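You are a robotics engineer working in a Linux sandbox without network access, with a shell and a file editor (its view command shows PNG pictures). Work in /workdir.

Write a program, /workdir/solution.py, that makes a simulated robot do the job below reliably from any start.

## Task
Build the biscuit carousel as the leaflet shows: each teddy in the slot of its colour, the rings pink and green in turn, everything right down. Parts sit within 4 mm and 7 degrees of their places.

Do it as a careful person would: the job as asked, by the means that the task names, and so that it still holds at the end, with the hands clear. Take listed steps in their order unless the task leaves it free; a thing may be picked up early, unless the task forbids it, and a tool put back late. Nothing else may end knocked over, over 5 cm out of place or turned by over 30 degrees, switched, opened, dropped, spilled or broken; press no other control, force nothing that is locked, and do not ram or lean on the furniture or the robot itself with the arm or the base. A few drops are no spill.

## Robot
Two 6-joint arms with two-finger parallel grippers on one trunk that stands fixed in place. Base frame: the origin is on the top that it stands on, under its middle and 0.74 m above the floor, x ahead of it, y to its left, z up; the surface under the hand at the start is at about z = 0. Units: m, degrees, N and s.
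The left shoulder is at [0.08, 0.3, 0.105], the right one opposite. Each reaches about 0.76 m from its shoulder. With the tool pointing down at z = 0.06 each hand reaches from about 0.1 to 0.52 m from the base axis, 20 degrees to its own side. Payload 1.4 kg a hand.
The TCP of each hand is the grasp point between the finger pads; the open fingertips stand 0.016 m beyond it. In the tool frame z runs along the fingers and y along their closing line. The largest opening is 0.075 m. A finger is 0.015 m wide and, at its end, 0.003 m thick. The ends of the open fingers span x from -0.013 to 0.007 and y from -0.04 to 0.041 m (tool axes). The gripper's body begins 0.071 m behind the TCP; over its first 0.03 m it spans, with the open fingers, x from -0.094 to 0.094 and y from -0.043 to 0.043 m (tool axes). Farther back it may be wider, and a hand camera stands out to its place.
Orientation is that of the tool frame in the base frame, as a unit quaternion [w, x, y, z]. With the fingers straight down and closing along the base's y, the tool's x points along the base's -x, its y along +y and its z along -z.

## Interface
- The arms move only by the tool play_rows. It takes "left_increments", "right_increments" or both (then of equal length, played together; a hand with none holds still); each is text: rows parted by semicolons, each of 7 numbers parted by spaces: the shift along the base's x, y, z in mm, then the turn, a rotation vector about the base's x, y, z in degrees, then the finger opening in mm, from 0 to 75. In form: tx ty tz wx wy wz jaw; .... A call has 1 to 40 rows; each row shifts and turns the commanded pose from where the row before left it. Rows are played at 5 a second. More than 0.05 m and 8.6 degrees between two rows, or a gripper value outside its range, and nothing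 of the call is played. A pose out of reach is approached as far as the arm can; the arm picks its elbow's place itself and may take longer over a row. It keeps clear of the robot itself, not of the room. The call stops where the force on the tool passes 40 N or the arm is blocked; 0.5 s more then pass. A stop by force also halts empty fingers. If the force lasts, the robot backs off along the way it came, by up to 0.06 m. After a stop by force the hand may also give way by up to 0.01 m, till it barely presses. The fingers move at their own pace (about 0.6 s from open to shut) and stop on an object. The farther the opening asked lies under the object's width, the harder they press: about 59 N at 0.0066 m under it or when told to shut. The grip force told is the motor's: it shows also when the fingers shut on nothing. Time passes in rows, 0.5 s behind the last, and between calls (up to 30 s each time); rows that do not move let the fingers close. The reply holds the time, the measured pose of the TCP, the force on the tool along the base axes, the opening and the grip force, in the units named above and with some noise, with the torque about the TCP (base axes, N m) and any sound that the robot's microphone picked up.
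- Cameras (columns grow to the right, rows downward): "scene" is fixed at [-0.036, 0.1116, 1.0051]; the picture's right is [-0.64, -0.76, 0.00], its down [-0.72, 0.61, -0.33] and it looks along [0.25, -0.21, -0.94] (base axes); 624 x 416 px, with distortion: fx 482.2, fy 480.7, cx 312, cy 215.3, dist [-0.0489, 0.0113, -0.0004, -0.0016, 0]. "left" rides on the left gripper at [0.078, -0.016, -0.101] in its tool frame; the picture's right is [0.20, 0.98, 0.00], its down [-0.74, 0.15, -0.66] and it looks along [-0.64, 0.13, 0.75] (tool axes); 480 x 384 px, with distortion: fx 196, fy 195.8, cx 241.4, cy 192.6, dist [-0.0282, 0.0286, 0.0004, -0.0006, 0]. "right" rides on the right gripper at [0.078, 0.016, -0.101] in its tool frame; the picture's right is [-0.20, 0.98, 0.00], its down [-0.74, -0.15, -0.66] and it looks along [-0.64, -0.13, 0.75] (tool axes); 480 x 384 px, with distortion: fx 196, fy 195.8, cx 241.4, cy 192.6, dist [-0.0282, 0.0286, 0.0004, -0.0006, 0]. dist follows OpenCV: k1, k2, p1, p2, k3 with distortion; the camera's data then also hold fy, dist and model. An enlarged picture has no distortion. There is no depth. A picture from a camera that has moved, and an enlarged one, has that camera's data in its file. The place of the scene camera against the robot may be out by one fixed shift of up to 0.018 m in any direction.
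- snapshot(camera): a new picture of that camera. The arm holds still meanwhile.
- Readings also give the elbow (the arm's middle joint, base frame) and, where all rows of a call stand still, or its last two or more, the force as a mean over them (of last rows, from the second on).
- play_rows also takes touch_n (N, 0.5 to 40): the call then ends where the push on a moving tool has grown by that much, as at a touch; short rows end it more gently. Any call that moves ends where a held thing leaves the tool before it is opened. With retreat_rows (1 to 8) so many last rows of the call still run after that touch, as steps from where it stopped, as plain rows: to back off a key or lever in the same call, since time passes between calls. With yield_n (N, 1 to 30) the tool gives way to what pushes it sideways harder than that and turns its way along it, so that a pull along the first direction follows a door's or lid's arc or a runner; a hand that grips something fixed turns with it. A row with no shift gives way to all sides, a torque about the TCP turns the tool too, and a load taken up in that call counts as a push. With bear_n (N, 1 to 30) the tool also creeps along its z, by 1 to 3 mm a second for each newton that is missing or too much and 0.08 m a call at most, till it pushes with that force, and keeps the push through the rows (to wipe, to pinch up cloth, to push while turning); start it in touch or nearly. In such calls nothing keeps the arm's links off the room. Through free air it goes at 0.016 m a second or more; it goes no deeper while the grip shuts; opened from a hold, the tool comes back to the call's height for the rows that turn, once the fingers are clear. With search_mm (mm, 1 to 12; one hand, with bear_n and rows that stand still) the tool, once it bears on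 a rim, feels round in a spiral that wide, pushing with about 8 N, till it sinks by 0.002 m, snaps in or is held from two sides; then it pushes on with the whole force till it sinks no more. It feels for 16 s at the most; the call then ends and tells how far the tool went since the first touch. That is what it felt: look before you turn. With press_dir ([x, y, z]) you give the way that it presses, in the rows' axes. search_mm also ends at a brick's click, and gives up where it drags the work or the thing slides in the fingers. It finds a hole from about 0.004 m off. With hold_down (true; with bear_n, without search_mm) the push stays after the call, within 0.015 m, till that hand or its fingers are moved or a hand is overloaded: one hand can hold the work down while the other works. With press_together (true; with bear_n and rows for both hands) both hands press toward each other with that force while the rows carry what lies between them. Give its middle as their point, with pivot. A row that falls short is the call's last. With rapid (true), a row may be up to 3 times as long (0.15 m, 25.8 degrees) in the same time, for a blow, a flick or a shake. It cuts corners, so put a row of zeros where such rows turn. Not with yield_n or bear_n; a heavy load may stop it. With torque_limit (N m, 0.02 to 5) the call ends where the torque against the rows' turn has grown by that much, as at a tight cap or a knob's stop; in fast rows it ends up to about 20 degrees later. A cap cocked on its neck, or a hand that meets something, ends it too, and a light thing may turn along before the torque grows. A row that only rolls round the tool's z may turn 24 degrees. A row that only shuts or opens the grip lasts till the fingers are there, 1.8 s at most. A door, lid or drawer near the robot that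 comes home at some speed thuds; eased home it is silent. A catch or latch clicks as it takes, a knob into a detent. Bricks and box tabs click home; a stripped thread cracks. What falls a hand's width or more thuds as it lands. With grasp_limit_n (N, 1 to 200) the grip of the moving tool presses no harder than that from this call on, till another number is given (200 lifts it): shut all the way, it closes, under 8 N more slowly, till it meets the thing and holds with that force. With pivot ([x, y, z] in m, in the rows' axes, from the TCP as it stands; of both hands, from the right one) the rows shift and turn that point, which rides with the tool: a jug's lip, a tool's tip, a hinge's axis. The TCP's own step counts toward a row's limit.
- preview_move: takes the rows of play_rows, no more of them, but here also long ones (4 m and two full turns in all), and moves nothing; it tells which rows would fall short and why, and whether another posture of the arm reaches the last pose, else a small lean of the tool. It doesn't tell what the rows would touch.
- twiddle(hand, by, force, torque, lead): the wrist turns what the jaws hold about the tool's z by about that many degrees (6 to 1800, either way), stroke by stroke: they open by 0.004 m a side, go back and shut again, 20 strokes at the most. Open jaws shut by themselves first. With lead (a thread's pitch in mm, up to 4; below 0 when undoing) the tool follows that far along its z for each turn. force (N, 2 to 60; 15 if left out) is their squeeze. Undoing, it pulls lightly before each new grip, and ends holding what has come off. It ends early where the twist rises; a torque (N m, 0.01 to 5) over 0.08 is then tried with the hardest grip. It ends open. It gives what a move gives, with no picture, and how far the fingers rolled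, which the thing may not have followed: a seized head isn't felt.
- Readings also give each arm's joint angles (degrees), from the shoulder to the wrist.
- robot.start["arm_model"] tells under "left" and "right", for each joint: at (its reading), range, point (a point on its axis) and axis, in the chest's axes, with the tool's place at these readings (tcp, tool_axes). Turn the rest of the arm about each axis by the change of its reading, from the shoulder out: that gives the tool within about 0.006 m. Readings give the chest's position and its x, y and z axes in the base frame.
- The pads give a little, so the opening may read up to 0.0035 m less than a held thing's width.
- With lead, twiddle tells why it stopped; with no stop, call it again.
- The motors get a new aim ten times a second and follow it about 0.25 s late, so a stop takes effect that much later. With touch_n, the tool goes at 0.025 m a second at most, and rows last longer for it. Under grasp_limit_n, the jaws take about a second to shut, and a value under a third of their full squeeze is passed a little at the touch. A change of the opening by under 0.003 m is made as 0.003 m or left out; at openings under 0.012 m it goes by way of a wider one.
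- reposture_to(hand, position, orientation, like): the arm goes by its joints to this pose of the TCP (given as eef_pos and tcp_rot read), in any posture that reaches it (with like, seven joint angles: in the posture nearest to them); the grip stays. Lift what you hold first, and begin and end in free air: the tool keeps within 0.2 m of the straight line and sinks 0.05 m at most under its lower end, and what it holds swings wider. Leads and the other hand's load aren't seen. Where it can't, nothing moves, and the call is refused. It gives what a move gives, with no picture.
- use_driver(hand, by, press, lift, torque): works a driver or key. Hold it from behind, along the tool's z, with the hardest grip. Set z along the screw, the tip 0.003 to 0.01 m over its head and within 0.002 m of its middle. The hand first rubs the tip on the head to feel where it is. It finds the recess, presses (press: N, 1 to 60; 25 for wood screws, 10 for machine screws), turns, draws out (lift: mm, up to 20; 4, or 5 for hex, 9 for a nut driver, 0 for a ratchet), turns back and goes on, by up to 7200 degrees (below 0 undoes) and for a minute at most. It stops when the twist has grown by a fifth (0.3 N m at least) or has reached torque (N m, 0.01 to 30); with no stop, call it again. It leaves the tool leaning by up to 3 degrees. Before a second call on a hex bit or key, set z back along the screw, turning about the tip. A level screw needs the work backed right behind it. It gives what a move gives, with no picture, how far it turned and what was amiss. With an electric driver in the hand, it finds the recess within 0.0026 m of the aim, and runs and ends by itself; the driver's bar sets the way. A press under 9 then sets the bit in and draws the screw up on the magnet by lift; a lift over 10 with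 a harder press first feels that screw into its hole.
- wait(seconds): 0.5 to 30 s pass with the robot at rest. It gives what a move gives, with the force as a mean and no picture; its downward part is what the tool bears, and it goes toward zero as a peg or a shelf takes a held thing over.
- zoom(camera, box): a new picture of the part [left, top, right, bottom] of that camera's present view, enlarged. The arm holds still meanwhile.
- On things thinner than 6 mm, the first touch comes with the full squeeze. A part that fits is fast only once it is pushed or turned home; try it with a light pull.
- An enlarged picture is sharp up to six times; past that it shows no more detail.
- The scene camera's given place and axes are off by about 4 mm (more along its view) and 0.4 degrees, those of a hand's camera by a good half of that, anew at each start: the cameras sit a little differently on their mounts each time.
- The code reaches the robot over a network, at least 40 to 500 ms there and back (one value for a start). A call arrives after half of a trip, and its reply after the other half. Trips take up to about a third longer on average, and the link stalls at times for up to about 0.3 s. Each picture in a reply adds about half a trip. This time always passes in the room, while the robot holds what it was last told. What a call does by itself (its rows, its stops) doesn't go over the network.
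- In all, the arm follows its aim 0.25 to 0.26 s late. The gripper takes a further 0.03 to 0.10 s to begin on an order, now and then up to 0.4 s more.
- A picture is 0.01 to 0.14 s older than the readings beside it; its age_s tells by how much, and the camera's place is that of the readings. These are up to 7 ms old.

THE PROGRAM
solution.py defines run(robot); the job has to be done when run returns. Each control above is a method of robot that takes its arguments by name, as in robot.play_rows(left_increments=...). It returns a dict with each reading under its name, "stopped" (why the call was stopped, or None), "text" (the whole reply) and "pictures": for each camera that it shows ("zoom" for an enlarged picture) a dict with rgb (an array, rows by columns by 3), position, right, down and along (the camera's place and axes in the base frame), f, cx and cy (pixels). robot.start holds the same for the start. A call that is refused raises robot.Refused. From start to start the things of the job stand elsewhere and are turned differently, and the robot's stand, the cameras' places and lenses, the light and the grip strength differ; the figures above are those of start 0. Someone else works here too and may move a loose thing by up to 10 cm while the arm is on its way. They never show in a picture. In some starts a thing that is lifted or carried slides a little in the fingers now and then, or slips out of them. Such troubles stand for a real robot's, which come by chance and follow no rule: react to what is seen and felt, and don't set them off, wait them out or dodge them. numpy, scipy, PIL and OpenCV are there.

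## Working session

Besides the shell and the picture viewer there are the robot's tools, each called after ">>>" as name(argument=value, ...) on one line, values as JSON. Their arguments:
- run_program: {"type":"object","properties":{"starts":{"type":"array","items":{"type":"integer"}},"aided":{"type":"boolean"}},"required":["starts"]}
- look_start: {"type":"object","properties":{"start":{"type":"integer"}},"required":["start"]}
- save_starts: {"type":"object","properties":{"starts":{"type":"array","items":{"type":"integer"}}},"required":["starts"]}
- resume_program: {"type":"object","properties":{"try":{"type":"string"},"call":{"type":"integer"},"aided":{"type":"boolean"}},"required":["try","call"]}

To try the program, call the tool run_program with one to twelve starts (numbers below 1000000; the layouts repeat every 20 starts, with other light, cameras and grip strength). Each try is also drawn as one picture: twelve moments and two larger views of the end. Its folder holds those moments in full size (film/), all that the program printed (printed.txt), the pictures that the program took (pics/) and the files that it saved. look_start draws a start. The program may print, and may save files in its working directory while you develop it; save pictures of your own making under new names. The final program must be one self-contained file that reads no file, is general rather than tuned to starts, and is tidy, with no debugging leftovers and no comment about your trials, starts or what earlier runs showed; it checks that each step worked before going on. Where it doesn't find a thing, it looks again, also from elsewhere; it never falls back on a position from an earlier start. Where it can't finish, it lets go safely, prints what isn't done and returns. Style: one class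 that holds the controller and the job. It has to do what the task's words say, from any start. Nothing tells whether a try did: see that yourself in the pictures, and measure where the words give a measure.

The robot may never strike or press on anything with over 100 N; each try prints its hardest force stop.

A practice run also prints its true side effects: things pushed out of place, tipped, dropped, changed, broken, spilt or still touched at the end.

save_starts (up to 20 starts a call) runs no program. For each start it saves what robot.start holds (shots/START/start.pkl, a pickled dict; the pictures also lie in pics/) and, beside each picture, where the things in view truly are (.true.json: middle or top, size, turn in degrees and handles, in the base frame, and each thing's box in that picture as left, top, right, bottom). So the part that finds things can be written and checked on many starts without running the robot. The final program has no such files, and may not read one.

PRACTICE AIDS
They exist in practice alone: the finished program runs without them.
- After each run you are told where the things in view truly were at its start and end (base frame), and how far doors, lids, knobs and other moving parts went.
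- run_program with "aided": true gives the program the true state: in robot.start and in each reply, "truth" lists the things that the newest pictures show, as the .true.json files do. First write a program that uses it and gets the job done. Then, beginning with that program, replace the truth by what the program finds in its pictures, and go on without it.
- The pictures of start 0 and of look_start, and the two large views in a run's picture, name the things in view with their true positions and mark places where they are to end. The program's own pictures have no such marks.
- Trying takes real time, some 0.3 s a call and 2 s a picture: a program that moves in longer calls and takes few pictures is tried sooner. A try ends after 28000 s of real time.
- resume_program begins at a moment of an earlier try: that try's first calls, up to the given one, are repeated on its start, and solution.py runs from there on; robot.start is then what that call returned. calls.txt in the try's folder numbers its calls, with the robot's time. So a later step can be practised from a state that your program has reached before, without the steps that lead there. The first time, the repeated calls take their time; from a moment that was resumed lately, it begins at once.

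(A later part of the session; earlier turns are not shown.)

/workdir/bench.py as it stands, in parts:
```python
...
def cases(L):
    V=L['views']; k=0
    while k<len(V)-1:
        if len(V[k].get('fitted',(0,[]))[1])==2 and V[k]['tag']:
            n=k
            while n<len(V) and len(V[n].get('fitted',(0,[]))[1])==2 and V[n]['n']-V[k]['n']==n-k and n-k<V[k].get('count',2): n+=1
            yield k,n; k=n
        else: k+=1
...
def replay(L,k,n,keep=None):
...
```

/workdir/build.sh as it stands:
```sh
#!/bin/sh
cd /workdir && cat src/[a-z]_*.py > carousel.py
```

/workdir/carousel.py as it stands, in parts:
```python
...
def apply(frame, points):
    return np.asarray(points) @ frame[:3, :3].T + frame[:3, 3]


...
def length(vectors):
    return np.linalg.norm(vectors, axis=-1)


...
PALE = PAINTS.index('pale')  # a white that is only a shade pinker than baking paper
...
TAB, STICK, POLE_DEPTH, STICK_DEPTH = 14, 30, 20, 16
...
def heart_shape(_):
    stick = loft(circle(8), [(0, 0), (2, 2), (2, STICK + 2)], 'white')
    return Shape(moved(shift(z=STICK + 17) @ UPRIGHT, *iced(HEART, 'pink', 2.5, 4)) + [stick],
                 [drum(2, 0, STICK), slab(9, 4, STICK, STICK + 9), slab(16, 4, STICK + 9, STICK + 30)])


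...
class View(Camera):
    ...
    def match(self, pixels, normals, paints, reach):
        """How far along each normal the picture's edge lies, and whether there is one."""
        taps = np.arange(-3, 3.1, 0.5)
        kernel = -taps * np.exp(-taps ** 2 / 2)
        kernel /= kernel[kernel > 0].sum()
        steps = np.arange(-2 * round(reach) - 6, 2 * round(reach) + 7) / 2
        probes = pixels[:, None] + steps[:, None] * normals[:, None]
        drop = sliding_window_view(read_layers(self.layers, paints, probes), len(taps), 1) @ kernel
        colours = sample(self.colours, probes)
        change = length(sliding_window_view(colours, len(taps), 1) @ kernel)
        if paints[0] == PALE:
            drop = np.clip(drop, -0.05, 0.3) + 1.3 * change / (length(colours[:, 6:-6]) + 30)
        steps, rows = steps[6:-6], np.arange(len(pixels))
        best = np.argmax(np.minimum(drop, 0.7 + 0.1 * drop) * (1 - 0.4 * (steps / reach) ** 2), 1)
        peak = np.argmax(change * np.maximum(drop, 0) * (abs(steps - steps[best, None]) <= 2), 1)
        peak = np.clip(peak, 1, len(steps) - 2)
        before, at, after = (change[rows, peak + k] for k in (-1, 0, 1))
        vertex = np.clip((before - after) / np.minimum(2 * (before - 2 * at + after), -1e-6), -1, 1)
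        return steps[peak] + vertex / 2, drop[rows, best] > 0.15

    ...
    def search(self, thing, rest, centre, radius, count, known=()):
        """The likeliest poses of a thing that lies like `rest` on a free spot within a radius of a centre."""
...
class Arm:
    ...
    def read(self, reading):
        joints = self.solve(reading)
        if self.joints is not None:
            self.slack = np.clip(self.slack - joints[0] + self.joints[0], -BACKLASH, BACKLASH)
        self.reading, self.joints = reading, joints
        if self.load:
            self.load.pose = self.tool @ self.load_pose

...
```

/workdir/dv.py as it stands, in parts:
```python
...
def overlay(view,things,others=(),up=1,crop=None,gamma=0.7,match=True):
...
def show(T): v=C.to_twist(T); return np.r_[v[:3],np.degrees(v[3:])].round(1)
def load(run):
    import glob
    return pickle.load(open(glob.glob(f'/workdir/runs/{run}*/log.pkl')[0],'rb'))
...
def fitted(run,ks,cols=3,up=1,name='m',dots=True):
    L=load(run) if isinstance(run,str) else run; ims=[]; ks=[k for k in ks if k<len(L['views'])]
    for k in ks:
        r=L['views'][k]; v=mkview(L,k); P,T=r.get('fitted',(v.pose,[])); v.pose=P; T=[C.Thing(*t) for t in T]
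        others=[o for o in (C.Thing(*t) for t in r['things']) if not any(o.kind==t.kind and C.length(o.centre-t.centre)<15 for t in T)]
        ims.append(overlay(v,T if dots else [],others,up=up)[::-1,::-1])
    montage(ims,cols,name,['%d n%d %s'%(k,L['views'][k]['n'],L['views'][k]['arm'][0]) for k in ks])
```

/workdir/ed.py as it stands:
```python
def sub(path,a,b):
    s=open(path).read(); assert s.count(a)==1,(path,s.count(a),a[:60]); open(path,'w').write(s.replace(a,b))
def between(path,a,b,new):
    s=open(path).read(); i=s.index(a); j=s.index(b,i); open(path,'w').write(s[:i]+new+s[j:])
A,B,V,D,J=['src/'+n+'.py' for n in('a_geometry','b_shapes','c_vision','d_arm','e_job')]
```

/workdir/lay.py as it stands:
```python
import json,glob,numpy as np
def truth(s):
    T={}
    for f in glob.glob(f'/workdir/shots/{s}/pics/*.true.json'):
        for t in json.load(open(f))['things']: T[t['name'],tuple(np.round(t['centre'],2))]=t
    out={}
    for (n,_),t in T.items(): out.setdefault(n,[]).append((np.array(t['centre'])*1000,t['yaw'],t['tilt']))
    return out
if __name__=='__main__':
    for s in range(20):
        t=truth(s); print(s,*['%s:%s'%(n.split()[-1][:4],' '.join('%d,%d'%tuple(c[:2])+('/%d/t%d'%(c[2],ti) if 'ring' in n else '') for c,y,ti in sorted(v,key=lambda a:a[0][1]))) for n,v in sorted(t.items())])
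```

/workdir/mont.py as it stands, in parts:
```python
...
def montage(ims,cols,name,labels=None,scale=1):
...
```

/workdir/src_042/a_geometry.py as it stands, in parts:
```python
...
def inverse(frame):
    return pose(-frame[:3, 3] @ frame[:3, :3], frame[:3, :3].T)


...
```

View /workdir/v/m.png

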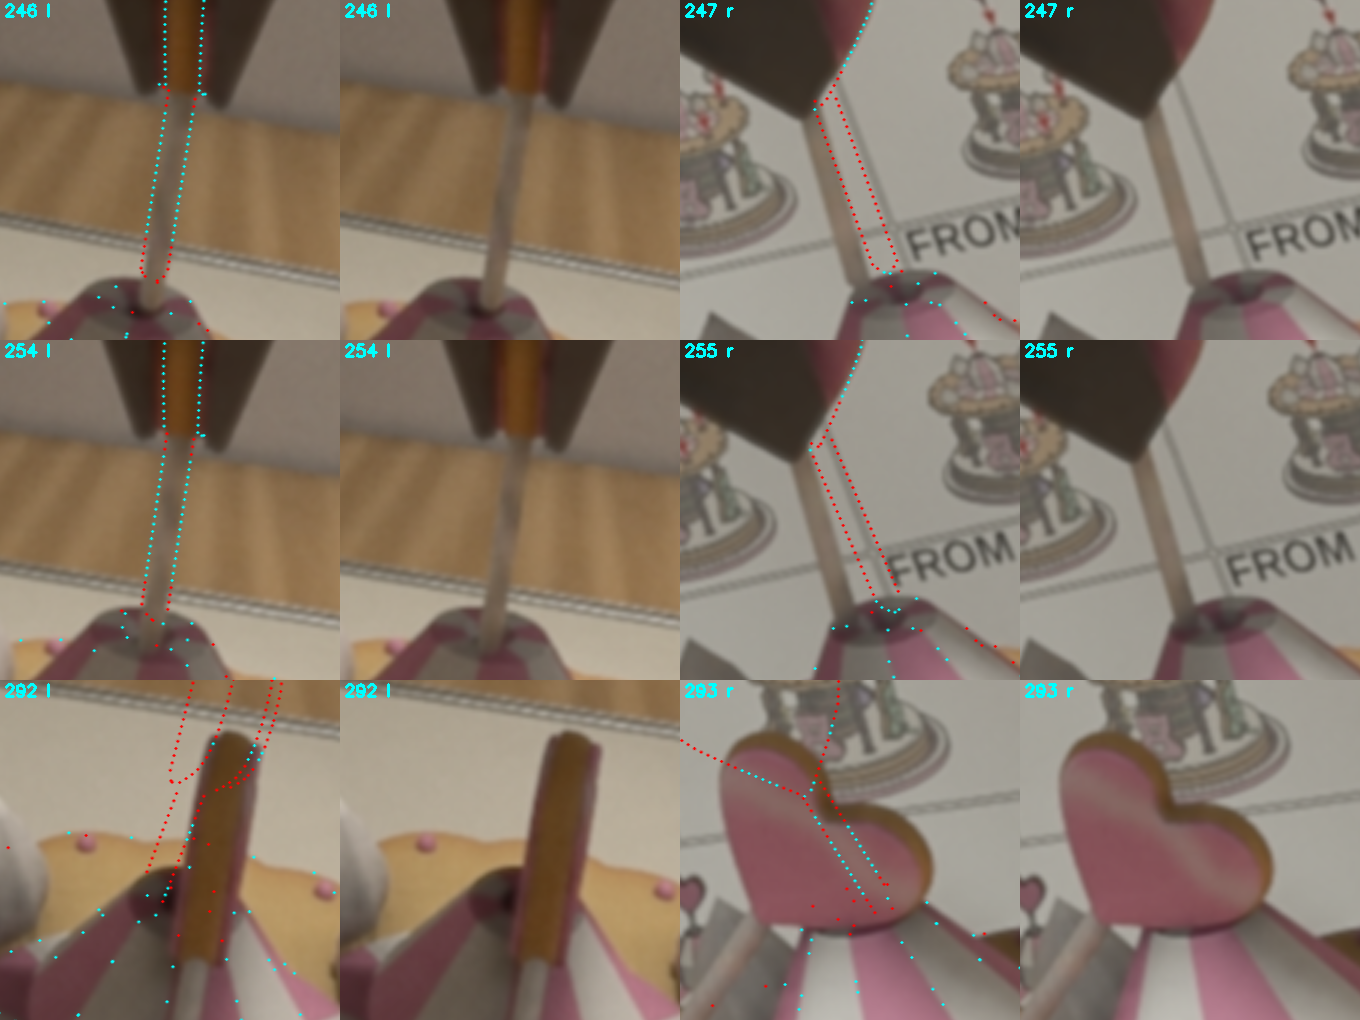

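```bash
cd /workdir; export OMP_NUM_THREADS=1 OPENBLAS_NUM_THREADS=1; sed -n '1,3p;14,19p;95,99p;190,194p;322,353p' runs/042_start33/dev.txt | grep -v "stock v[0-9]*$" | cut -c1-190; python3 - <<'EOF'
import dv
L=dv.load('042_start33')
for i,e in enumerate(L['log']):
    if 'out of reach' in e['r']['text']: print(i+1,[l for l in e['r']['text'].split('\n') if 'reach' in l][0][:330],e['r']['left_joint angles'],e['r']['right_joint angles'])
EOF
```

```text
[47 t170] CAL [ 312.9 -111.6    0.     0.     0.    -0.5] TRUE [ 313. -108.   65.] yaw -91.0 tilt 0 
   [0.  0.  0.2 4.4 0.3 0.9] [21. -2. -3.] 
   [-0.   0.3 -0.3 -5.5 -0.9  1.7] [-20.  -6.   2.]
[86 t252] checkpoint
[86 t252] PLAN pink ring right cost 13 tilt 45 width 41 short 8 posts 3
   SHORT right hand out of reach, approached as far as the arm can row 4 (row 4: the arm would meet the other arm; short by 0.015 m and 2.0 degrees)
Trying again: the right arm stopped: out of reach.
[89 t268] RECOVER [('left', 'None', 0.0, 75.0), ('right', 'None', 0.0, 54.0)]
[93 t285] PLAN pink ring right cost 13 tilt 45 width 41 short 8 posts 3
     T[-1.2 -1.  -6.6] miss [-0.   1.4 -0.4] Fz 0.9 sq 6.3
[209 t522] PLAN green ring right cost 9 tilt 35 width 41 short 0 posts 3
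   SHORT right hand out of reach, approached as far as the arm can row 28 (row 28: the arm would meet the other arm; short by 0.025 m and 0.0 degrees)
Trying again: the right arm stopped: out of reach.
[213 t538] RECOVER [('left', 'None', 0.1, 74.9), ('right', 'None', 0.0, 54.3)]
[353 t820]  locate v129 teddy like 0.70 [350.1 241.6  42.7] moved [-0.5 -0.8  0.4  0.   0.2 -0.1] TRUE [351. 245.  42.] yaw -90.0 tilt 0
[357 t827]  held width 9.3 force 20.9 steps 1
   SHORT left hand out of reach, approached as far as the arm can row 8 (row 8: the arm would meet the other arm; short by 0.028 m and 4.0 degrees)
Trying again: the left arm stopped: out of reach.
[360 t842] RECOVER [('left', 'green teddy', 20.9, 9.3), ('right', 'None', 0.1, 75.0)]
[538 t1167] checkpoint
[538 t1167] PLAN red pole left cost 8 tilt 35 width 9 short 0 posts 2
[541 t1176]  locate v200 pole like 0.82 [417.6 104.   66. ] moved [   2.2   -1.2   -1.     1.5   -0.1 -168.2] TRUE [416. 107.  67.] yaw -90.0 tilt 0
[543 t1180]  locate v201 pole like 0.74 [416.7 102.4  67. ] moved [  0.6  -2.    1.   -0.5   0.3 177. ] TRUE [416. 107.  67.] yaw -90.0 tilt 0
[546 t1185]  locate v202 pole like 0.74 [416.3 102.7  66.5] moved [ 0.6 -0.1 -0.5 -0.1 -0.2 -2.1] TRUE [416. 107.  67.] yaw -90.0 tilt 0
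[548 t1189]  held width 8.0 force 20.3 steps 1
[552 t1198]  sight v203 pole 0.44/326 0.38/119; part [ 5.2 -2.3 -4.3 16.8 -1.4 27.6] base None TRUE [ 266. -151.  101.] yaw -101.0 tilt 1
Trying again: the base is not where it was.
[552 t1198] RECOVER [('left', 'red pole', 19.8, 8.0), ('right', 'None', 0.1, 75.0)]
[557 t1209] MOVEBASE [-0.4 -1.  -0.4 -0.   0.5  0.4] TRUE [ 312. -108.   65.] yaw -91.0 tilt 0
[557 t1209] PLAN red pole left cost 4 tilt 35 width 9 short 0 posts 3
[560 t1214]  sight v206 pole 0.43/294 0.27/119; part [ 4.5 -2.7 -3.  14.3 -1.2 23.5] base None TRUE [ 267. -149.   99.] yaw -115.0 tilt 1
Trying again: the base is not where it was.
[560 t1214] RECOVER [('left', 'red pole', 19.9, 8.0), ('right', 'None', 0.1, 75.0)]
[565 t1227] MOVEBASE [ 1.4  0.6  1.4 -0.8 -0.6 -0. ] TRUE [ 312. -108.   65.] yaw -91.0 tilt 0
[565 t1227] PLAN red pole left cost 5 tilt 35 width 9 short 0 posts 1
[568 t1234]  sight v209 pole 0.41/313 0.35/150; part [ 2.8 -2.2 -2.2  9.   0.2 16. ] base None TRUE [ 270. -149.  100.] yaw -85.0 tilt 1
Trying again: the base is not where it was.
[568 t1234] RECOVER [('left', 'red pole', 19.7, 8.0), ('right', 'None', 0.1, 75.0)]
[573 t1246] MOVEBASE [-0.6 -0.4  0.4 -0.1 -0.  -0. ] TRUE [ 312. -108.   65.] yaw -91.0 tilt 0
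[573 t1246] PLAN red pole left cost 5 tilt 35 width 9 short 0 posts 3
[576 t1254]  sight v212 pole 0.40/293 0.34/109; 0.73/295 0.42/108; part [ 0.1 -0.2  5.2 15.8 -0.9 22.4] base [ 0.3  1.  -1.3  0.9  1.6  0.7] TRUE [ 269. -151.  101.] yaw -130.0 tilt 1
[576 t1254]    above [ 1.1 -4.7 28.6]
     g[ 1.2  1.9 -1.4] miss [ 1.1 -0.4 -0.1] Fz -2.4 sq 20.2
[579 t1258]  sight v214 pole 0.72/304 0.36/106; part [-0.   0.8 -0.2 -0.4 -0.   0. ] base None TRUE [ 273. -150.  100.] yaw -129.0 tilt 2
Trying again: the base is not where it was.
[579 t1258] RECOVER [('left', 'red pole', 20.2, 8.0), ('right', 'None', 0.1, 75.0)]
[584 t1270] MOVEBASE [-0.1  0.1  0.2 -0.2  0.1 -0. ] TRUE [ 312. -108.   65.] yaw -91.0 tilt 0
[584 t1270] PLAN red pole left cost 5 tilt 34 width 9 short 0 posts 0
[588 t1285]  sight v217 pole 0.83/174 0.81/62; part [ 0.5  0.1  0.7  7.6  1.  11.7] base [-0.7  1.  -1.8 -0.2  0.3  0.3] TRUE [ 267. -150.  106.] yaw -72.0 tilt 1
[588 t1285]    above [ 1.1  0.3 33.2]
     g[-1.8  1.4 -6.3] miss [0.3 0.9 1.3] Fz 1.8 sq 19.8
89 right hand out of reach, approached as far as the arm can: row 4 (row 4: the arm would meet the other arm; short by 0.015 m and 2.0 degrees) [17.6, -4.9, 0.0, 88.0, 67.3, 37.9, -59.2] [66.8, 9.5, 0.0, 89.4, 48.6, 69.5, -25.9]
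213 right hand out of reach, approached as far as the arm can: row 28 (row 28: the arm would meet the other arm; short by 0.025 m and 0.0 degrees) [17.5, -4.9, 0.0, 87.7, 68.3, 37.7, -59.4] [59.9, 11.3, 0.0, 96.3, 55.0, 61.1, -50.2]
360 left hand out of reach, approached as far as the arm can: row 8 (row 8: the arm would meet the other arm; short by 0.028 m and 4.0 degrees) [69.4, 46.4, 0.0, 36.4, 56.5, 125.2, 54.7] [-23.6, -26.4, 0.0, 98.0, 79.5, 57.1, -59.5]
```

```bash
cd /workdir; export OMP_NUM_THREADS=1 OPENBLAS_NUM_THREADS=1; python3 - <<'EOF'
import dv
L=dv.load('042_start33')
dv.fitted(L,[203,204,206,207,214,215],cols=2)
for k in (204,207,215): print(dv.show(dv.C.inverse(L['views'][k]['pose'])@L['views'][k]['fitted'][0]), dv.np.degrees(L['views'][k]['joints']).round())
EOF
```

```text
[ 3.6  0.6 -4.   0.1  1.  -0.9] [114. -42. 118.  80.  54.  65.]
[ 1.1  1.1 -4.1  0.1  0.8 -0.3] [114. -42. 118.  80.  54.  65.]
[ 6.1  4.3 -2.5  0.3  0.3 -0.4] [114. -42. 118.  80.  54.  65.]
```

View /workdir/v/m.png

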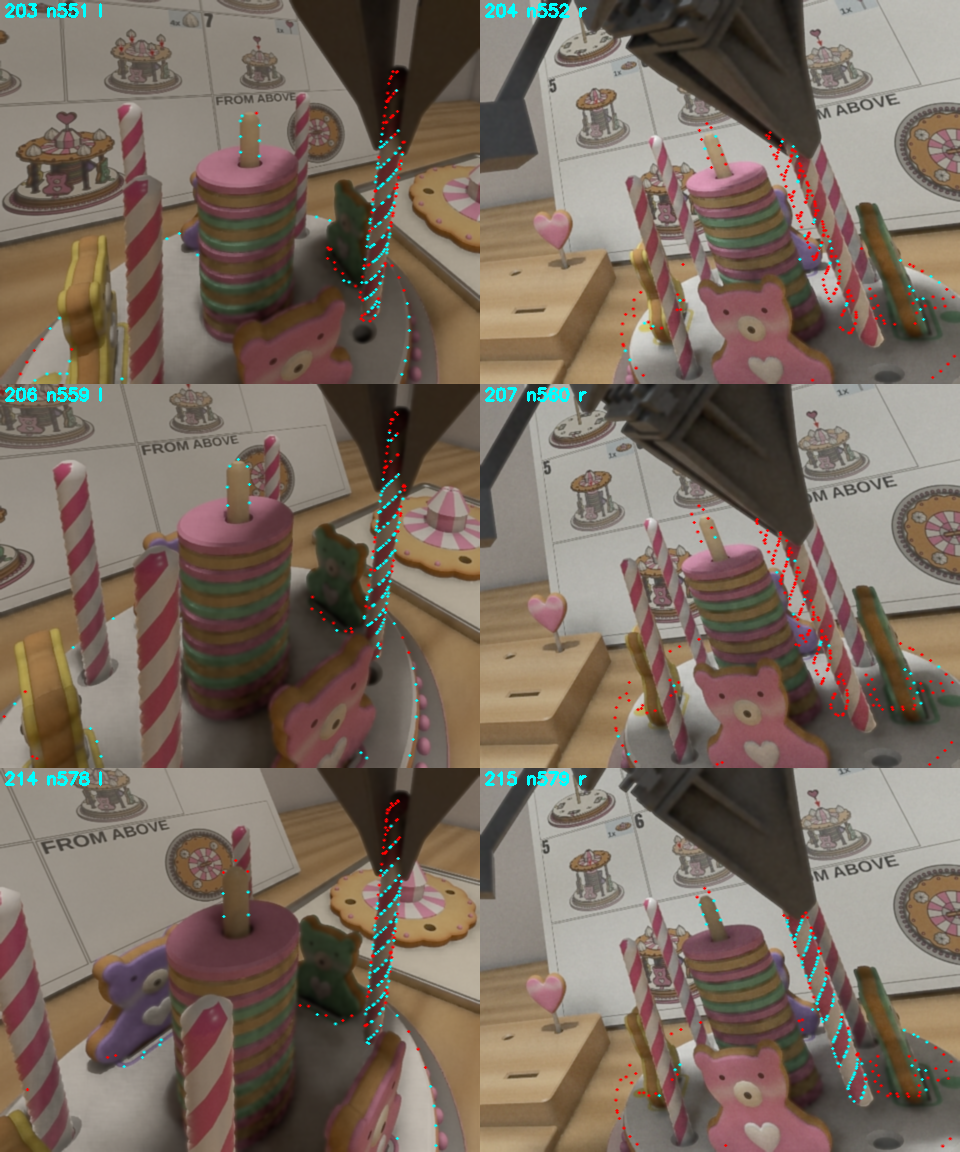

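```bash
cd /workdir; export OMP_NUM_THREADS=1 OPENBLAS_NUM_THREADS=1; cat > wp.py <<'EOF'
import pickle,glob,numpy as np,dv,bench,re
from carousel import *
rows=[];lat=[]
for path in sorted(glob.glob('runs/042*/log.pkl')+glob.glob('runs/035*/log.pkl')):
    L=pickle.load(open(path,'rb'))
    for k,n in bench.cases(L):
        if n-k<2: continue
        r=L['views'][k+1]; c=r['centre']; d=apply(r['fitted'][0]@inverse(r['pose']),c)-c
        rows.append((*np.degrees(r['joints']),length(d),int(path.split('start')[1].split('/')[0])))
    T=open(path[:-7]+'dev.txt').read().split('\n')
    for i,l in enumerate(T):
        m=re.search(r'above \[(.*?)\]',l)
        if m:
            v=np.array(m[1].split(),float)
            if v[2]<5: lat.append((T[i-1].split()[4],length(v[:2]),v[2]))
R=np.array(rows)
for j,name,bins in ((1,'shoulder',(-80,-40,-30,-20,-10,0,20,90)),(0,'|swing|',(0,30,60,80,100,140))):
    v=abs(R[:,j]) if j==0 else R[:,j]
    for a,b in zip(bins,bins[1:]):
        s=R[(v>=a)&(v<b),6]
        if len(s): print(name,a,b,len(s),np.percentile(s,(50,90,100)).round(1))
for s in np.unique(R[:,7]): print(int(s),np.percentile(R[R[:,7]==s,6],(50,95)).round(1),end='; ')
print()
for k in set(l[0] for l in lat):
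    v=np.array([l[1:] for l in lat if l[0]==k]); print(k,len(v),np.percentile(v[:,0],(50,90,98,100)).round(1),np.percentile(v[:,1],(0,50,90,100)).round(1))
EOF
python3 wp.py
```

```text
shoulder -80 -40 454 [2.1 4.2 9.1]
shoulder -40 -30 457 [ 1.9  3.1 12. ]
shoulder -30 -20 196 [1.8 2.9 5. ]
shoulder -20 -10 206 [1.7 2.6 6. ]
shoulder -10 0 117 [1.5 3.5 5. ]
shoulder 0 20 127 [1.5 2.8 4. ]
shoulder 20 90 48 [1.2 1.9 2.6]
|swing| 0 30 638 [1.7 3.  6. ]
|swing| 30 60 323 [1.8 2.8 6.4]
|swing| 60 80 265 [1.8 3.3 9.1]
|swing| 80 100 227 [ 2.1  3.7 12. ]
|swing| 100 140 152 [2.3 4.3 8.3]
0 [2.  4.1]; 3 [1.  2.8]; 4 [1.7 2.6]; 6 [1.6 3. ]; 7 [1.9 3.3]; 9 [2.2 3.5]; 11 [1.3 2.4]; 12 [1.4 2.3]; 13 [2.9 8.2]; 14 [2.6 4. ]; 15 [2.  3.4]; 16 [1.9 2.2]; 17 [1.4 2.7]; 18 [2.5 3.9]; 19 [2.5 4.5]; 20 [1.8 4.2]; 21 [2.3 4.1]; 23 [1.9 3.3]; 24 [1.5 2.9]; 26 [1.9 3.2]; 29 [1.9 2.8]; 32 [0.9 2.7]; 33 [2.4 8.1]; 
teddy 78 [0.6 1.2 2.1 2.2] [-1.   0.9  1.3  1.7]
ring 97 [0.8 1.2 1.3 1.6] [-0.2  0.3  2.3  4.9]
roof 18 [0.7 1.1 1.2 1.3] [-0.6 -0.3  0.2  1.4]
pole 72 [0.9 3.2 4.2 4.7] [-2.6  0.   1.3  2.1]
meringue 60 [1.  1.8 2.7 4.5] [-3.6  0.4  1.3  3.4]
heart 13 [1.1 2.6 3.6 3.8] [-0.3  1.   2.   3.7]
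```

```bash
cd /workdir; export OMP_NUM_THREADS=1 OPENBLAS_NUM_THREADS=1; cp carousel.py car_old.py; python3 - <<'EOF'
from ed import *
sub(B,"(2, STICK + 2)], 'white')","(2, STICK + 2)], 'pale')")
sub(V,'''        if paints[0] == PALE:
            drop = np.clip(drop, -0.05, 0.3) + 1.3 * change / (length(colours[:, 6:-6]) + 30)
''','''        faint = np.clip(drop, -0.05, 0.3) + 1.3 * change / (length(colours[:, 6:-6]) + 30)
        drop = np.where(paints[:, None] == PALE, faint, drop)
''')
EOF
./build.sh; cat > hb.py <<'EOF'
"""replays the first sight of each held heart"""
import pickle,glob,sys,numpy as np,dv,bench
from carousel import *
from mont import montage
ims=[];names=[]
for path in sorted(glob.glob('runs/042*/log.pkl')+glob.glob('runs/03[45]*/log.pkl')):
    L=pickle.load(open(path,'rb'))
    for k,n in bench.cases(L):
        r=L['views'][k]
        if r['fitted'][1][0][0]=='heart' and r.get('held'):
            keep={}; res=bench.replay(L,k,n,keep); print(path[5:-8],k,res[3],res[5],res[-1])
            if keep:
                v=keep['views'][1]; p=keep['part']
                ims.append(dv.overlay(v,[p],[],up=2,crop=(apply(p.pose,(0,0,22.)),110))[::-1,::-1]); names.append(path[6:8]+'_'+path[14:-8]+' '+res[3])
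            break
montage(ims,6,'m',names)
EOF
python3 hb.py | cut -c1-120
```

```text
034_start10 281 0.79 None [-2.6 -0.5 -0.6  0.5  0.6 -0.3]
034_start2 248 0.87 None [-0.3  0.1  5.6  0.5 -2.4  0.9]
034_start5 251 0.80 None [ 0.   0.5  0.9  0.2  1.9 -1.2]
034_start8 265 0.81 None [-0.5  0.7  0.7 -0.2 -0.8 -0.5]
035_start11 254 0.77 None [-0.3 -0.   1.1  0.5  0.2 -0.5]
035_start15 257 0.74 None [ 0.7  0.3  1.1  0.1  1.6 -0.2]
035_start7 313 0.70 None [-1.5  0.4  1.8  0.7 -0.6 -0.6]
042_start17 260 0.64 None [-2.6 -0.2  2.5  0.1 -0.8 -0.2]
042_start18 247 0.75 None [ 0.4  0.2  2.  -0.6  0.8 -1.2]
042_start20 243 0.77 None [-1.5  1.   3.1 -0.1  0.7 -1.4]
042_start21 255 0.73 None [-1.   0.   0.8  0.9  2.5 -1.2]
042_start23 254 0.78 None [-1.3 -0.2  2.   0.9  0.5  0.1]
042_start24 247 0.74 None [ 0.4  0.1  1.   0.9  2.1 -0. ]
042_start26 244 0.71 None [-0.4  0.3  2.3 -0.5  1.5 -1.7]
042_start29 277 0.66 None [ 0.6 -0.3 -0.1  0.9 -1.7  0.2]
042_start32 242 0.82 None [ 0.8  0.4  0.5  0.2 -1.4 -0.7]
042_start33 289 0.69 None [ 0.9 -0.1  1.2  0.7  1.6 -1.1]
```

View /workdir/v/m.png

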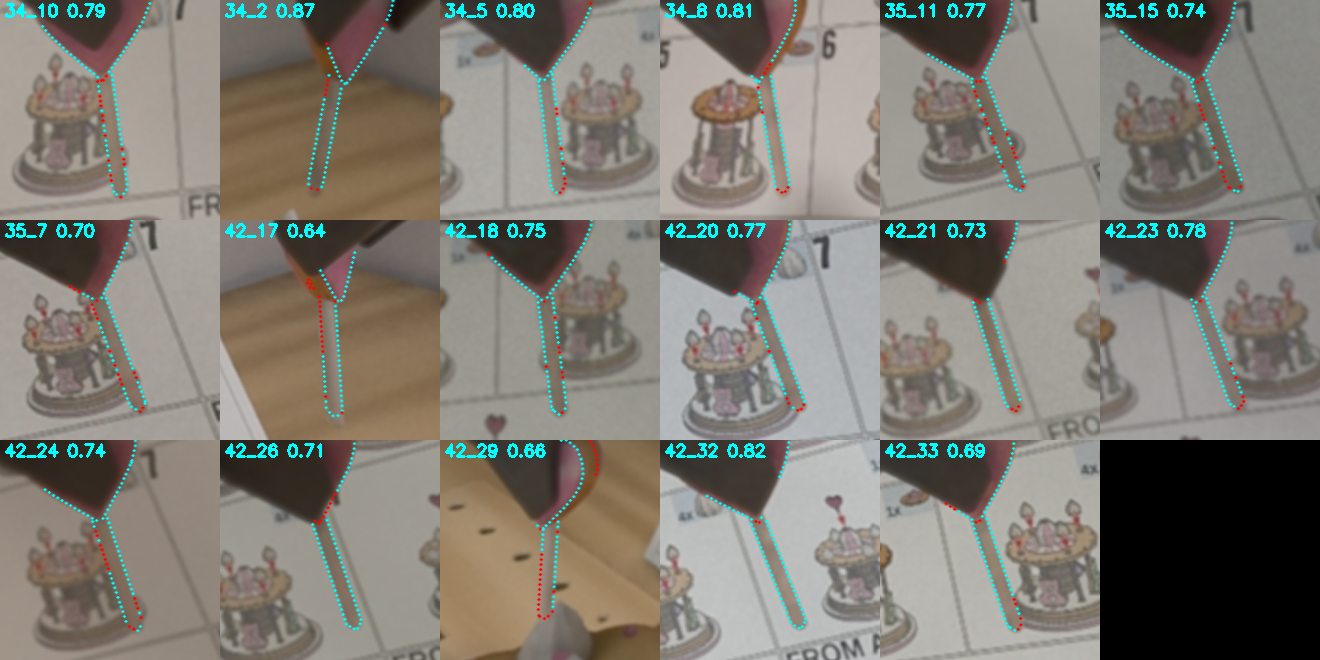

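```bash
cd /workdir; (sed -n '352,368p' runs/042_start17/dev.txt; echo; sed -n '355,369p' runs/042_start21/dev.txt; echo; sed -n '323,333p' runs/042_start24/dev.txt; echo;  sed -n '15,21p' runs/042_start17/dev.txt) | grep -v "stock v[0-9]*$" | cut -c1-170
```

```text
[610 t1126]    above [ 0.  -1.3 25.1]
     g[ 0.1  1.5 -8. ] miss [-0.1 -0.4 -1. ] Fz 0.3 sq 3.8
[613 t1129]  sight v225 meringue 0.97/103 0.93/295; 0.97/103 0.93/295; part [ 0.3  0.1 -0.5  0.   0.4  0. ] base [ 0.3  0.5 -1.2  0.1  0.2  0.1] TRUE [ 405. -203.  144.] 
[613 t1129]    above [-0.8 -0.3 16.2]
     g[ 0.3  0.3 -2.2] miss [ 0.1 -0.5 -0.1] Fz 1.3 sq 4.0
     T[-0.1  0.4 -6.9] miss [-0.6  1.5  1.4] Fz 0.6 sq 3.5
     T[ 0.6 -1.4 -5.9] miss [ 0.4 -0.9 -1.3] Fz 2.0 sq 4.3
   STOPPED stopped in row 2 (right hand): the held thing left the tool; the commanded pose is now the measured one
Trying again: the right arm stopped: stopped in row 2 (right hand): the held thing left the tool; the commanded pose is now the measured one.
[617 t1136] RECOVER [('left', 'None', 0.1, 75.0), ('right', 'pale meringue', 3.5, 22.0)]
[620 t1144] PLAN pale meringue right cost 21 tilt 24 width 22 short 0 posts 3
[624 t1152]  sight v227 meringue 1.00/100 0.92/346; 1.00/102 0.93/346; part [ 0.3 -0.2 -0.6  0.   0.2  0. ] base [-0.   0.1 -0.8  0.   0.2  0.1] TRUE [ 405. -203.  152.] 
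[624 t1152]    above [-1.  -0.  23.7]
     g[ 1.   0.  -6.7] miss [ 0.1  0.2 -2.3] Fz 1.0 sq 3.5
[627 t1155]  sight v229 meringue 0.94/100 0.93/334; 0.95/96 0.92/333; part [ 0.4 -0.  -0.6  0.2  0.  -0.1] base [ 0.   0.2 -1.1  0.   0.2  0.1] TRUE [ 405. -203.  144.] y
[627 t1155]    above [-0.5 -0.1 15.4]
     g[ 0.2 -0.1 -1.4] miss [-0.6 -0.8 -0.5] Fz 1.0 sq 3.7

[594 t1140]  INSPECT [1.9 0.7]
[594 t1140] checkpoint
[594 t1140] PLAN pale meringue right cost 15 tilt 24 width 22 short 0 posts 3
[599 t1155]  locate v214 meringue like 0.63 [ 280.8 -380.8   16.9] moved [ 18.  -16.2   0.7   0.1   0.1  -0. ] TRUE [ 330. -419.   17.] yaw -92.0 tilt 0
[601 t1159]  locate v215 meringue like 0.52 [ 288.  -379.3   17.6] moved [ 7.1  1.5  0.7  0.   0.  -0. ] TRUE [ 330. -419.   17.] yaw -92.0 tilt 0
[604 t1162]  locate v216 meringue like 0.51 [ 289.3 -378.1   16.4] moved [ 1.3  1.2 -1.2 -0.  -0.1  0. ] TRUE [ 330. -419.   17.] yaw -92.0 tilt 0
[624 t1188]  held width 18.6 force 0.1 steps 19
Trying again: the pale meringue is not in the fingers.
[624 t1188] RECOVER [('left', 'None', 0.0, 74.9), ('right', 'pale meringue', 0.1, 18.6)]
[635 t1210] stock v217 meringue 0.94 0.99 [ 332. -420.] e3;
[635 t1210] PLAN pale meringue right cost 15 tilt 12 width 22 short 0 posts 3
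[639 t1230]  locate v219 meringue like 0.88 [ 329.  -419.6   17.5] moved [-3.   0.3 -0.8  0.   0.   0. ] TRUE [ 330. -419.   17.] yaw -92.0 tilt 0
[641 t1233]  locate v220 meringue like 0.94 [ 328.8 -420.2   17.8] moved [-0.2 -0.6  0.2  0.  -0.   0. ] TRUE [ 330. -419.   17.] yaw -92.0 tilt 0
[644 t1237]  locate v221 meringue like 0.94 [ 328.1 -419.6   18.3] moved [-0.8  0.6  0.5 -0.1 -0.1  0. ] TRUE [ 330. -419.   17.] yaw -92.0 tilt 0
[658 t1255]  held width 22.0 force 4.0 steps 13

[514 t833] checkpoint
[514 t833] PLAN pale meringue right cost 16 tilt 24 width 22 short 0 posts 3
[518 t849]  locate v197 meringue like 0.33 [ 274.1 -366.8   17. ] moved [0. 0. 0. 0. 0. 0.] TRUE [ 272. -317.   17.] yaw -87.0 tilt 0
Trying again: the pale meringue is not where it was.
[518 t849] RECOVER [('left', 'None', 0.1, 75.1), ('right', 'None', 0.1, 36.0)]
[526 t862] stock v198 meringue 0.94 0.98 [ 318. -344.] e2;
[526 t862] PLAN pale meringue right cost 15 tilt 24 width 22 short 0 posts 3
[530 t880]  locate v200 meringue like 0.96 [ 320.6 -343.2   16.9] moved [ 2.4  0.8 -1.5  0.  -0.   0. ] TRUE [ 320. -343.   17.] yaw -87.0 tilt 0
[532 t883]  locate v201 meringue like 0.95 [ 321.  -343.9   16.8] moved [ 0.3 -0.8 -0.1 -0.1 -0.1  0. ] TRUE [ 320. -343.   17.] yaw -87.0 tilt 0
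[535 t886]  locate v202 meringue like 0.91 [ 320.3 -343.9   17.2] moved [-0.7  0.1  0.3  0.  -0.1 -0. ] TRUE [ 320. -343.   17.] yaw -87.0 tilt 0
[546 t899]  held width 21.8 force 3.3 steps 10

[86 t235] PLAN pink ring right cost 14 tilt 45 width 41 short 8 posts 2
[90 t249]  locate v49 ring like 0.00 [310.3 134.8  13. ] moved [0. 0. 0. 0. 0. 0.] TRUE [272. 192.   8.] yaw -66.0 tilt 0
Trying again: the pink ring is not where it was.
[90 t249] RECOVER [('left', 'None', 0.0, 75.0), ('right', 'None', 0.1, 53.9)]
[98 t270] stock v50 ring 0.93 0.95 [272. 191.] e1;
[98 t270] PLAN pink ring right cost 14 tilt 45 width 41 short 8 posts 3
[101 t282]  locate v52 ring like 0.96 [ 337.4 -107.6   15. ] moved [ 1.8 -1.1 -2.5  0.3 -0.3 -0. ] TRUE [ 337. -107.   16.] yaw 93.0 tilt 0
```

```bash
cd /workdir; python3 - <<'EOF'
import re,glob,collections
D=collections.defaultdict(list)
for p in glob.glob('runs/042*/dev.txt'):
    for m in re.finditer(r'locate v\d+ (\w+) like ([\d.]+)',open(p).read()): D[m[1]].append(float(m[2]))
for k,v in D.items(): print(k,len(v),sorted(v)[:12])
D=collections.defaultdict(list)
for p in glob.glob('runs/042*/dev.txt'):
    for m in re.finditer(r'held width ([\d.]+) force ([\d.]+)',open(p).read()): D[round(float(m[1])/5)*5].append(float(m[2]))
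for k,v in D.items(): print(k,len(v),min(v),sorted(v)[-8:])
EOF
cat sim.py
```

```text
ring 180 [0.0, 0.04, 0.84, 0.86, 0.86, 0.87, 0.87, 0.87, 0.88, 0.88, 0.88, 0.89]
teddy 137 [0.19, 0.36, 0.45, 0.53, 0.57, 0.59, 0.61, 0.61, 0.63, 0.63, 0.64, 0.64]
pole 120 [0.66, 0.67, 0.68, 0.71, 0.71, 0.71, 0.72, 0.73, 0.73, 0.73, 0.74, 0.74]
roof 30 [0.91, 0.92, 0.92, 0.92, 0.92, 0.92, 0.92, 0.93, 0.93, 0.93, 0.93, 0.93]
meringue 124 [0.33, 0.51, 0.52, 0.63, 0.68, 0.75, 0.78, 0.8, 0.82, 0.83, 0.83, 0.84]
heart 30 [0.6, 0.61, 0.61, 0.61, 0.62, 0.63, 0.63, 0.63, 0.63, 0.64, 0.64, 0.64]
40 69 5.3 [11.7, 12.0, 12.1, 12.2, 12.4, 12.6, 12.6, 13.1]
10 84 9.8 [31.5, 32.0, 35.5, 35.6, 36.9, 38.2, 40.2, 42.4]
25 20 2.9 [3.6, 3.6, 3.7, 3.8, 4.1, 4.2, 4.3, 4.4]
20 21 0.1 [4.0, 4.0, 4.2, 4.3, 4.5, 4.6, 4.6, 4.7]
35 8 10.0 [10.0, 10.0, 10.3, 10.3, 10.4, 10.7, 11.6, 11.9]
5 2 27.6 [27.6, 29.6]
45 1 8.7 [8.7]
"""kinematic dry run of planning and routes, no vision"""
import sys,pickle,time,traceback
from dv import *
from carousel import *
import lay
class Dry(CarouselBuilder):
    rows=0
    def play(s,arm,path,in_touch=False):
        s.rows+=len(path)+3
        for q in path: assert room_to_turn(q)>-1,('limit',np.degrees(q))
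        arm.read(arm.tool_at(path[-1]))
    def set_fingers(s,arm,o,l=200): arm.opening=o; arm.width=o or s.p.grip.width; arm.squeeze=10; s.rows+=6
    def look(s,*a): s.rows+=3
    def locate(s,*a): pass
    def sight(s,seat,part,arm): s.rows+=6; return s.base.pose,1
    def pick(s,p): s.p=p; super().pick(p)
    def take_post(s,w,p): s.post=super().take_post(w,p); return s.post
    def put_back(s,arm): s.relays+='R'; super().put_back(arm)
    relays=''
    def park(s,arm): s.parks+=1; return super().park(arm)
def make(n,cls=Dry):
    start=pickle.load(open(f'shots/{n}/start.pkl','rb')); d=cls(type('R',(),dict(start=start))); t=lay.truth(n); rng=np.random.default_rng(n)
    c,yaw,_=t['carousel base'][0]; d.base=Thing('base','white',shift(*c[:2])@turn(Z,yaw+90)); P=[]
    srt=lambda k:sorted(t[k],key=lambda a:a[0][1])
    for (c,yaw,_),col in zip(srt('carousel teddy'),rng.permutation(SLOT_COLOURS)): P.append(Thing('teddy',str(col),shift(*c[:2],10)@turn(Z,yaw)))
    for c,yaw,_ in srt('striped sugar pole'): P.append(Thing('pole','red',shift(*c[:2],8)))
    c=srt('striped sugar pole')[0][0]; P.append(Thing('heart','pink',shift(c[0],c[1]-52,10)@turn(Z,90)))
    c,yaw,_=srt('meringue')[-1]; F=shift(*c[:2],4)@turn(Z,yaw+90)
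    P+=[Thing('meringue','pale',F@shift(y=-50*k)) for k in range(4)]+[Thing('roof','pink',F@shift(125,-75))]
    R=[c for c,_,_ in t['ring biscuit']]
    while len(R)<5:
        c=np.array([rng.uniform(130,300),d.base.foot[1]+rng.uniform(150,400),8])
        if min(length(c-r) for r in R)>70 and length(c[:2]-(60,300))>130: R.append(c)
    for c,col in zip(R,rng.permutation(['pink']*3+['green']*2)): P.append(Thing('ring',str(col),shift(*c[:2],c[2]-8)))
    d.loose=P; d.racks=[r for p in P for r in d.rack_under(p)]; d.parks=0; d.rise(); d.surveyed=True
    return d
def azt(T): z=T[:3,2]; return '%d/%d'%(heading(-T[:3,0]+z*(1,1,0)),angle(z,-Z))
if __name__=='__main__':
  for n in eval(sys.argv[1]):
    d=make(n); out=[]; t0=time.time()
    for step in d.steps:
        for seat in d.ordered(step):
            try:
                d.fill(seat); p=d.p; out.append('%s%s:%.0f(%d%s)%s'%(seat.kind[0],p.arm.name[0].upper(),p.cost,angle(p.grasp[:3,2],-Z),'+%d'%p.short if p.short else '','!' if d.post is None else ''))
            except (Trouble,AssertionError) as e:
                out.append('[%s %s]'%(seat,e))
                for a in d.arms: a.load=None; a.read(a.tool_at(a.joints_for(d.tucked(a,0))))
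                if not seat.part:
                    part=[p for p in d.loose if (p.kind,p.colour)==(seat.kind,seat.colour)][0]; d.loose.remove(part); seat.part=part; part.pose=d.base.pose@seat.pose
    print(n,*out,d.relays,'| sim %.0fs cpu %.0fs parks %d'%(d.rows/5,time.time()-t0,d.parks),flush=True)
```

```bash
cd /workdir; python3 - <<'EOF'
import re,glob,collections
for p in sorted(glob.glob('runs/042*/dev.txt')+glob.glob('runs/03[45]*/dev.txt')):
    kind=None; out=collections.defaultdict(list)
    for l in open(p):
        m=re.search(r'PLAN \w+ (\w+) (\w)',l)
        if m: kind=m[1][0]; arm=m[2]
        m=re.search(r'held width ([\d.]+) force ([\d.]+)',l)
        if m and float(m[1])<12: out[kind].append('%s%.0f'%(arm,float(m[2])))
    print(p[5:-8],*['%s: %s;'%(k,' '.join(v)) for k,v in out.items()])
EOF
```

```text
034_start0 t: r18 l23;
034_start10 t: r20 l18 l14 l10; p: l12 l23 l22 l23; h: l22;
034_start13
034_start2 t: r16 r29; p: r16 r20 r37 r20;
034_start5 t: l14 l24; p: l16 l38 l22 l24; h: l30;
034_start8 t: l22 l14 l22; p: l15 l20 l22 l23; h: l31;
035_start0 t: r19 l16 l12 l21; p: r29 l22 l22 l9;
035_start1 r: r0 r41 r0;
035_start11 t: r13 l15 l13 l21; p: l37 l18 l20 l18; h: l27;
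035_start12 t: r20 l17 l14 l21; p: l9 l19 l23 l24;
035_start13 t: l14 l21 l14 l19; p: l37 l26 l24 l22;
035_start14
035_start15 t: r18 l21 l17 l23; p: l13 l42 l27 l10; h: l32;
035_start3 t: r20;
035_start4 t: l21 l15 l21; p: l14 l39 l27 l25;
035_start6 t: r28 l19 l31; p: l18 l45 l10 l21;
035_start7 t: r14 l13 l19 l13; p: r18 l35 l26 r16 l30; h: l21;
035_start9 t: r12 l26;
042_start16
042_start17 t: r16 r18; p: r18 r20 r20 r19;
042_start18 t: r19 l18 l15; p: l14 l22 l10 l21; h: l32;
042_start19 t: r19 l12 l20;
042_start20 t: r17 l15 l25 l12; p: r28 l23 l17 l25; h: l32;
042_start21 t: r15 l16 l23 l14; p: l36 r38 l27 l22; h: l27;
042_start23 t: r14 l15 l15; p: l40 l22 l24 l10; h: l28;
042_start24 t: l14 l18 l14; p: l14 l21 l24 l22; h: l22;
042_start26 t: r22 l20 l20; p: l42 l11 l21 l26; h: l30;
042_start29 t: r15 l15 l15 l16; p: r19 l20 l19 l21; h: l27;
042_start32 t: r13 l16 l24 l29; p: l12 l18 l23 l24; h: l31;
042_start33 t: l18 l13 l21 l15; p: l37 l24 l36 l20; h: l20;
```

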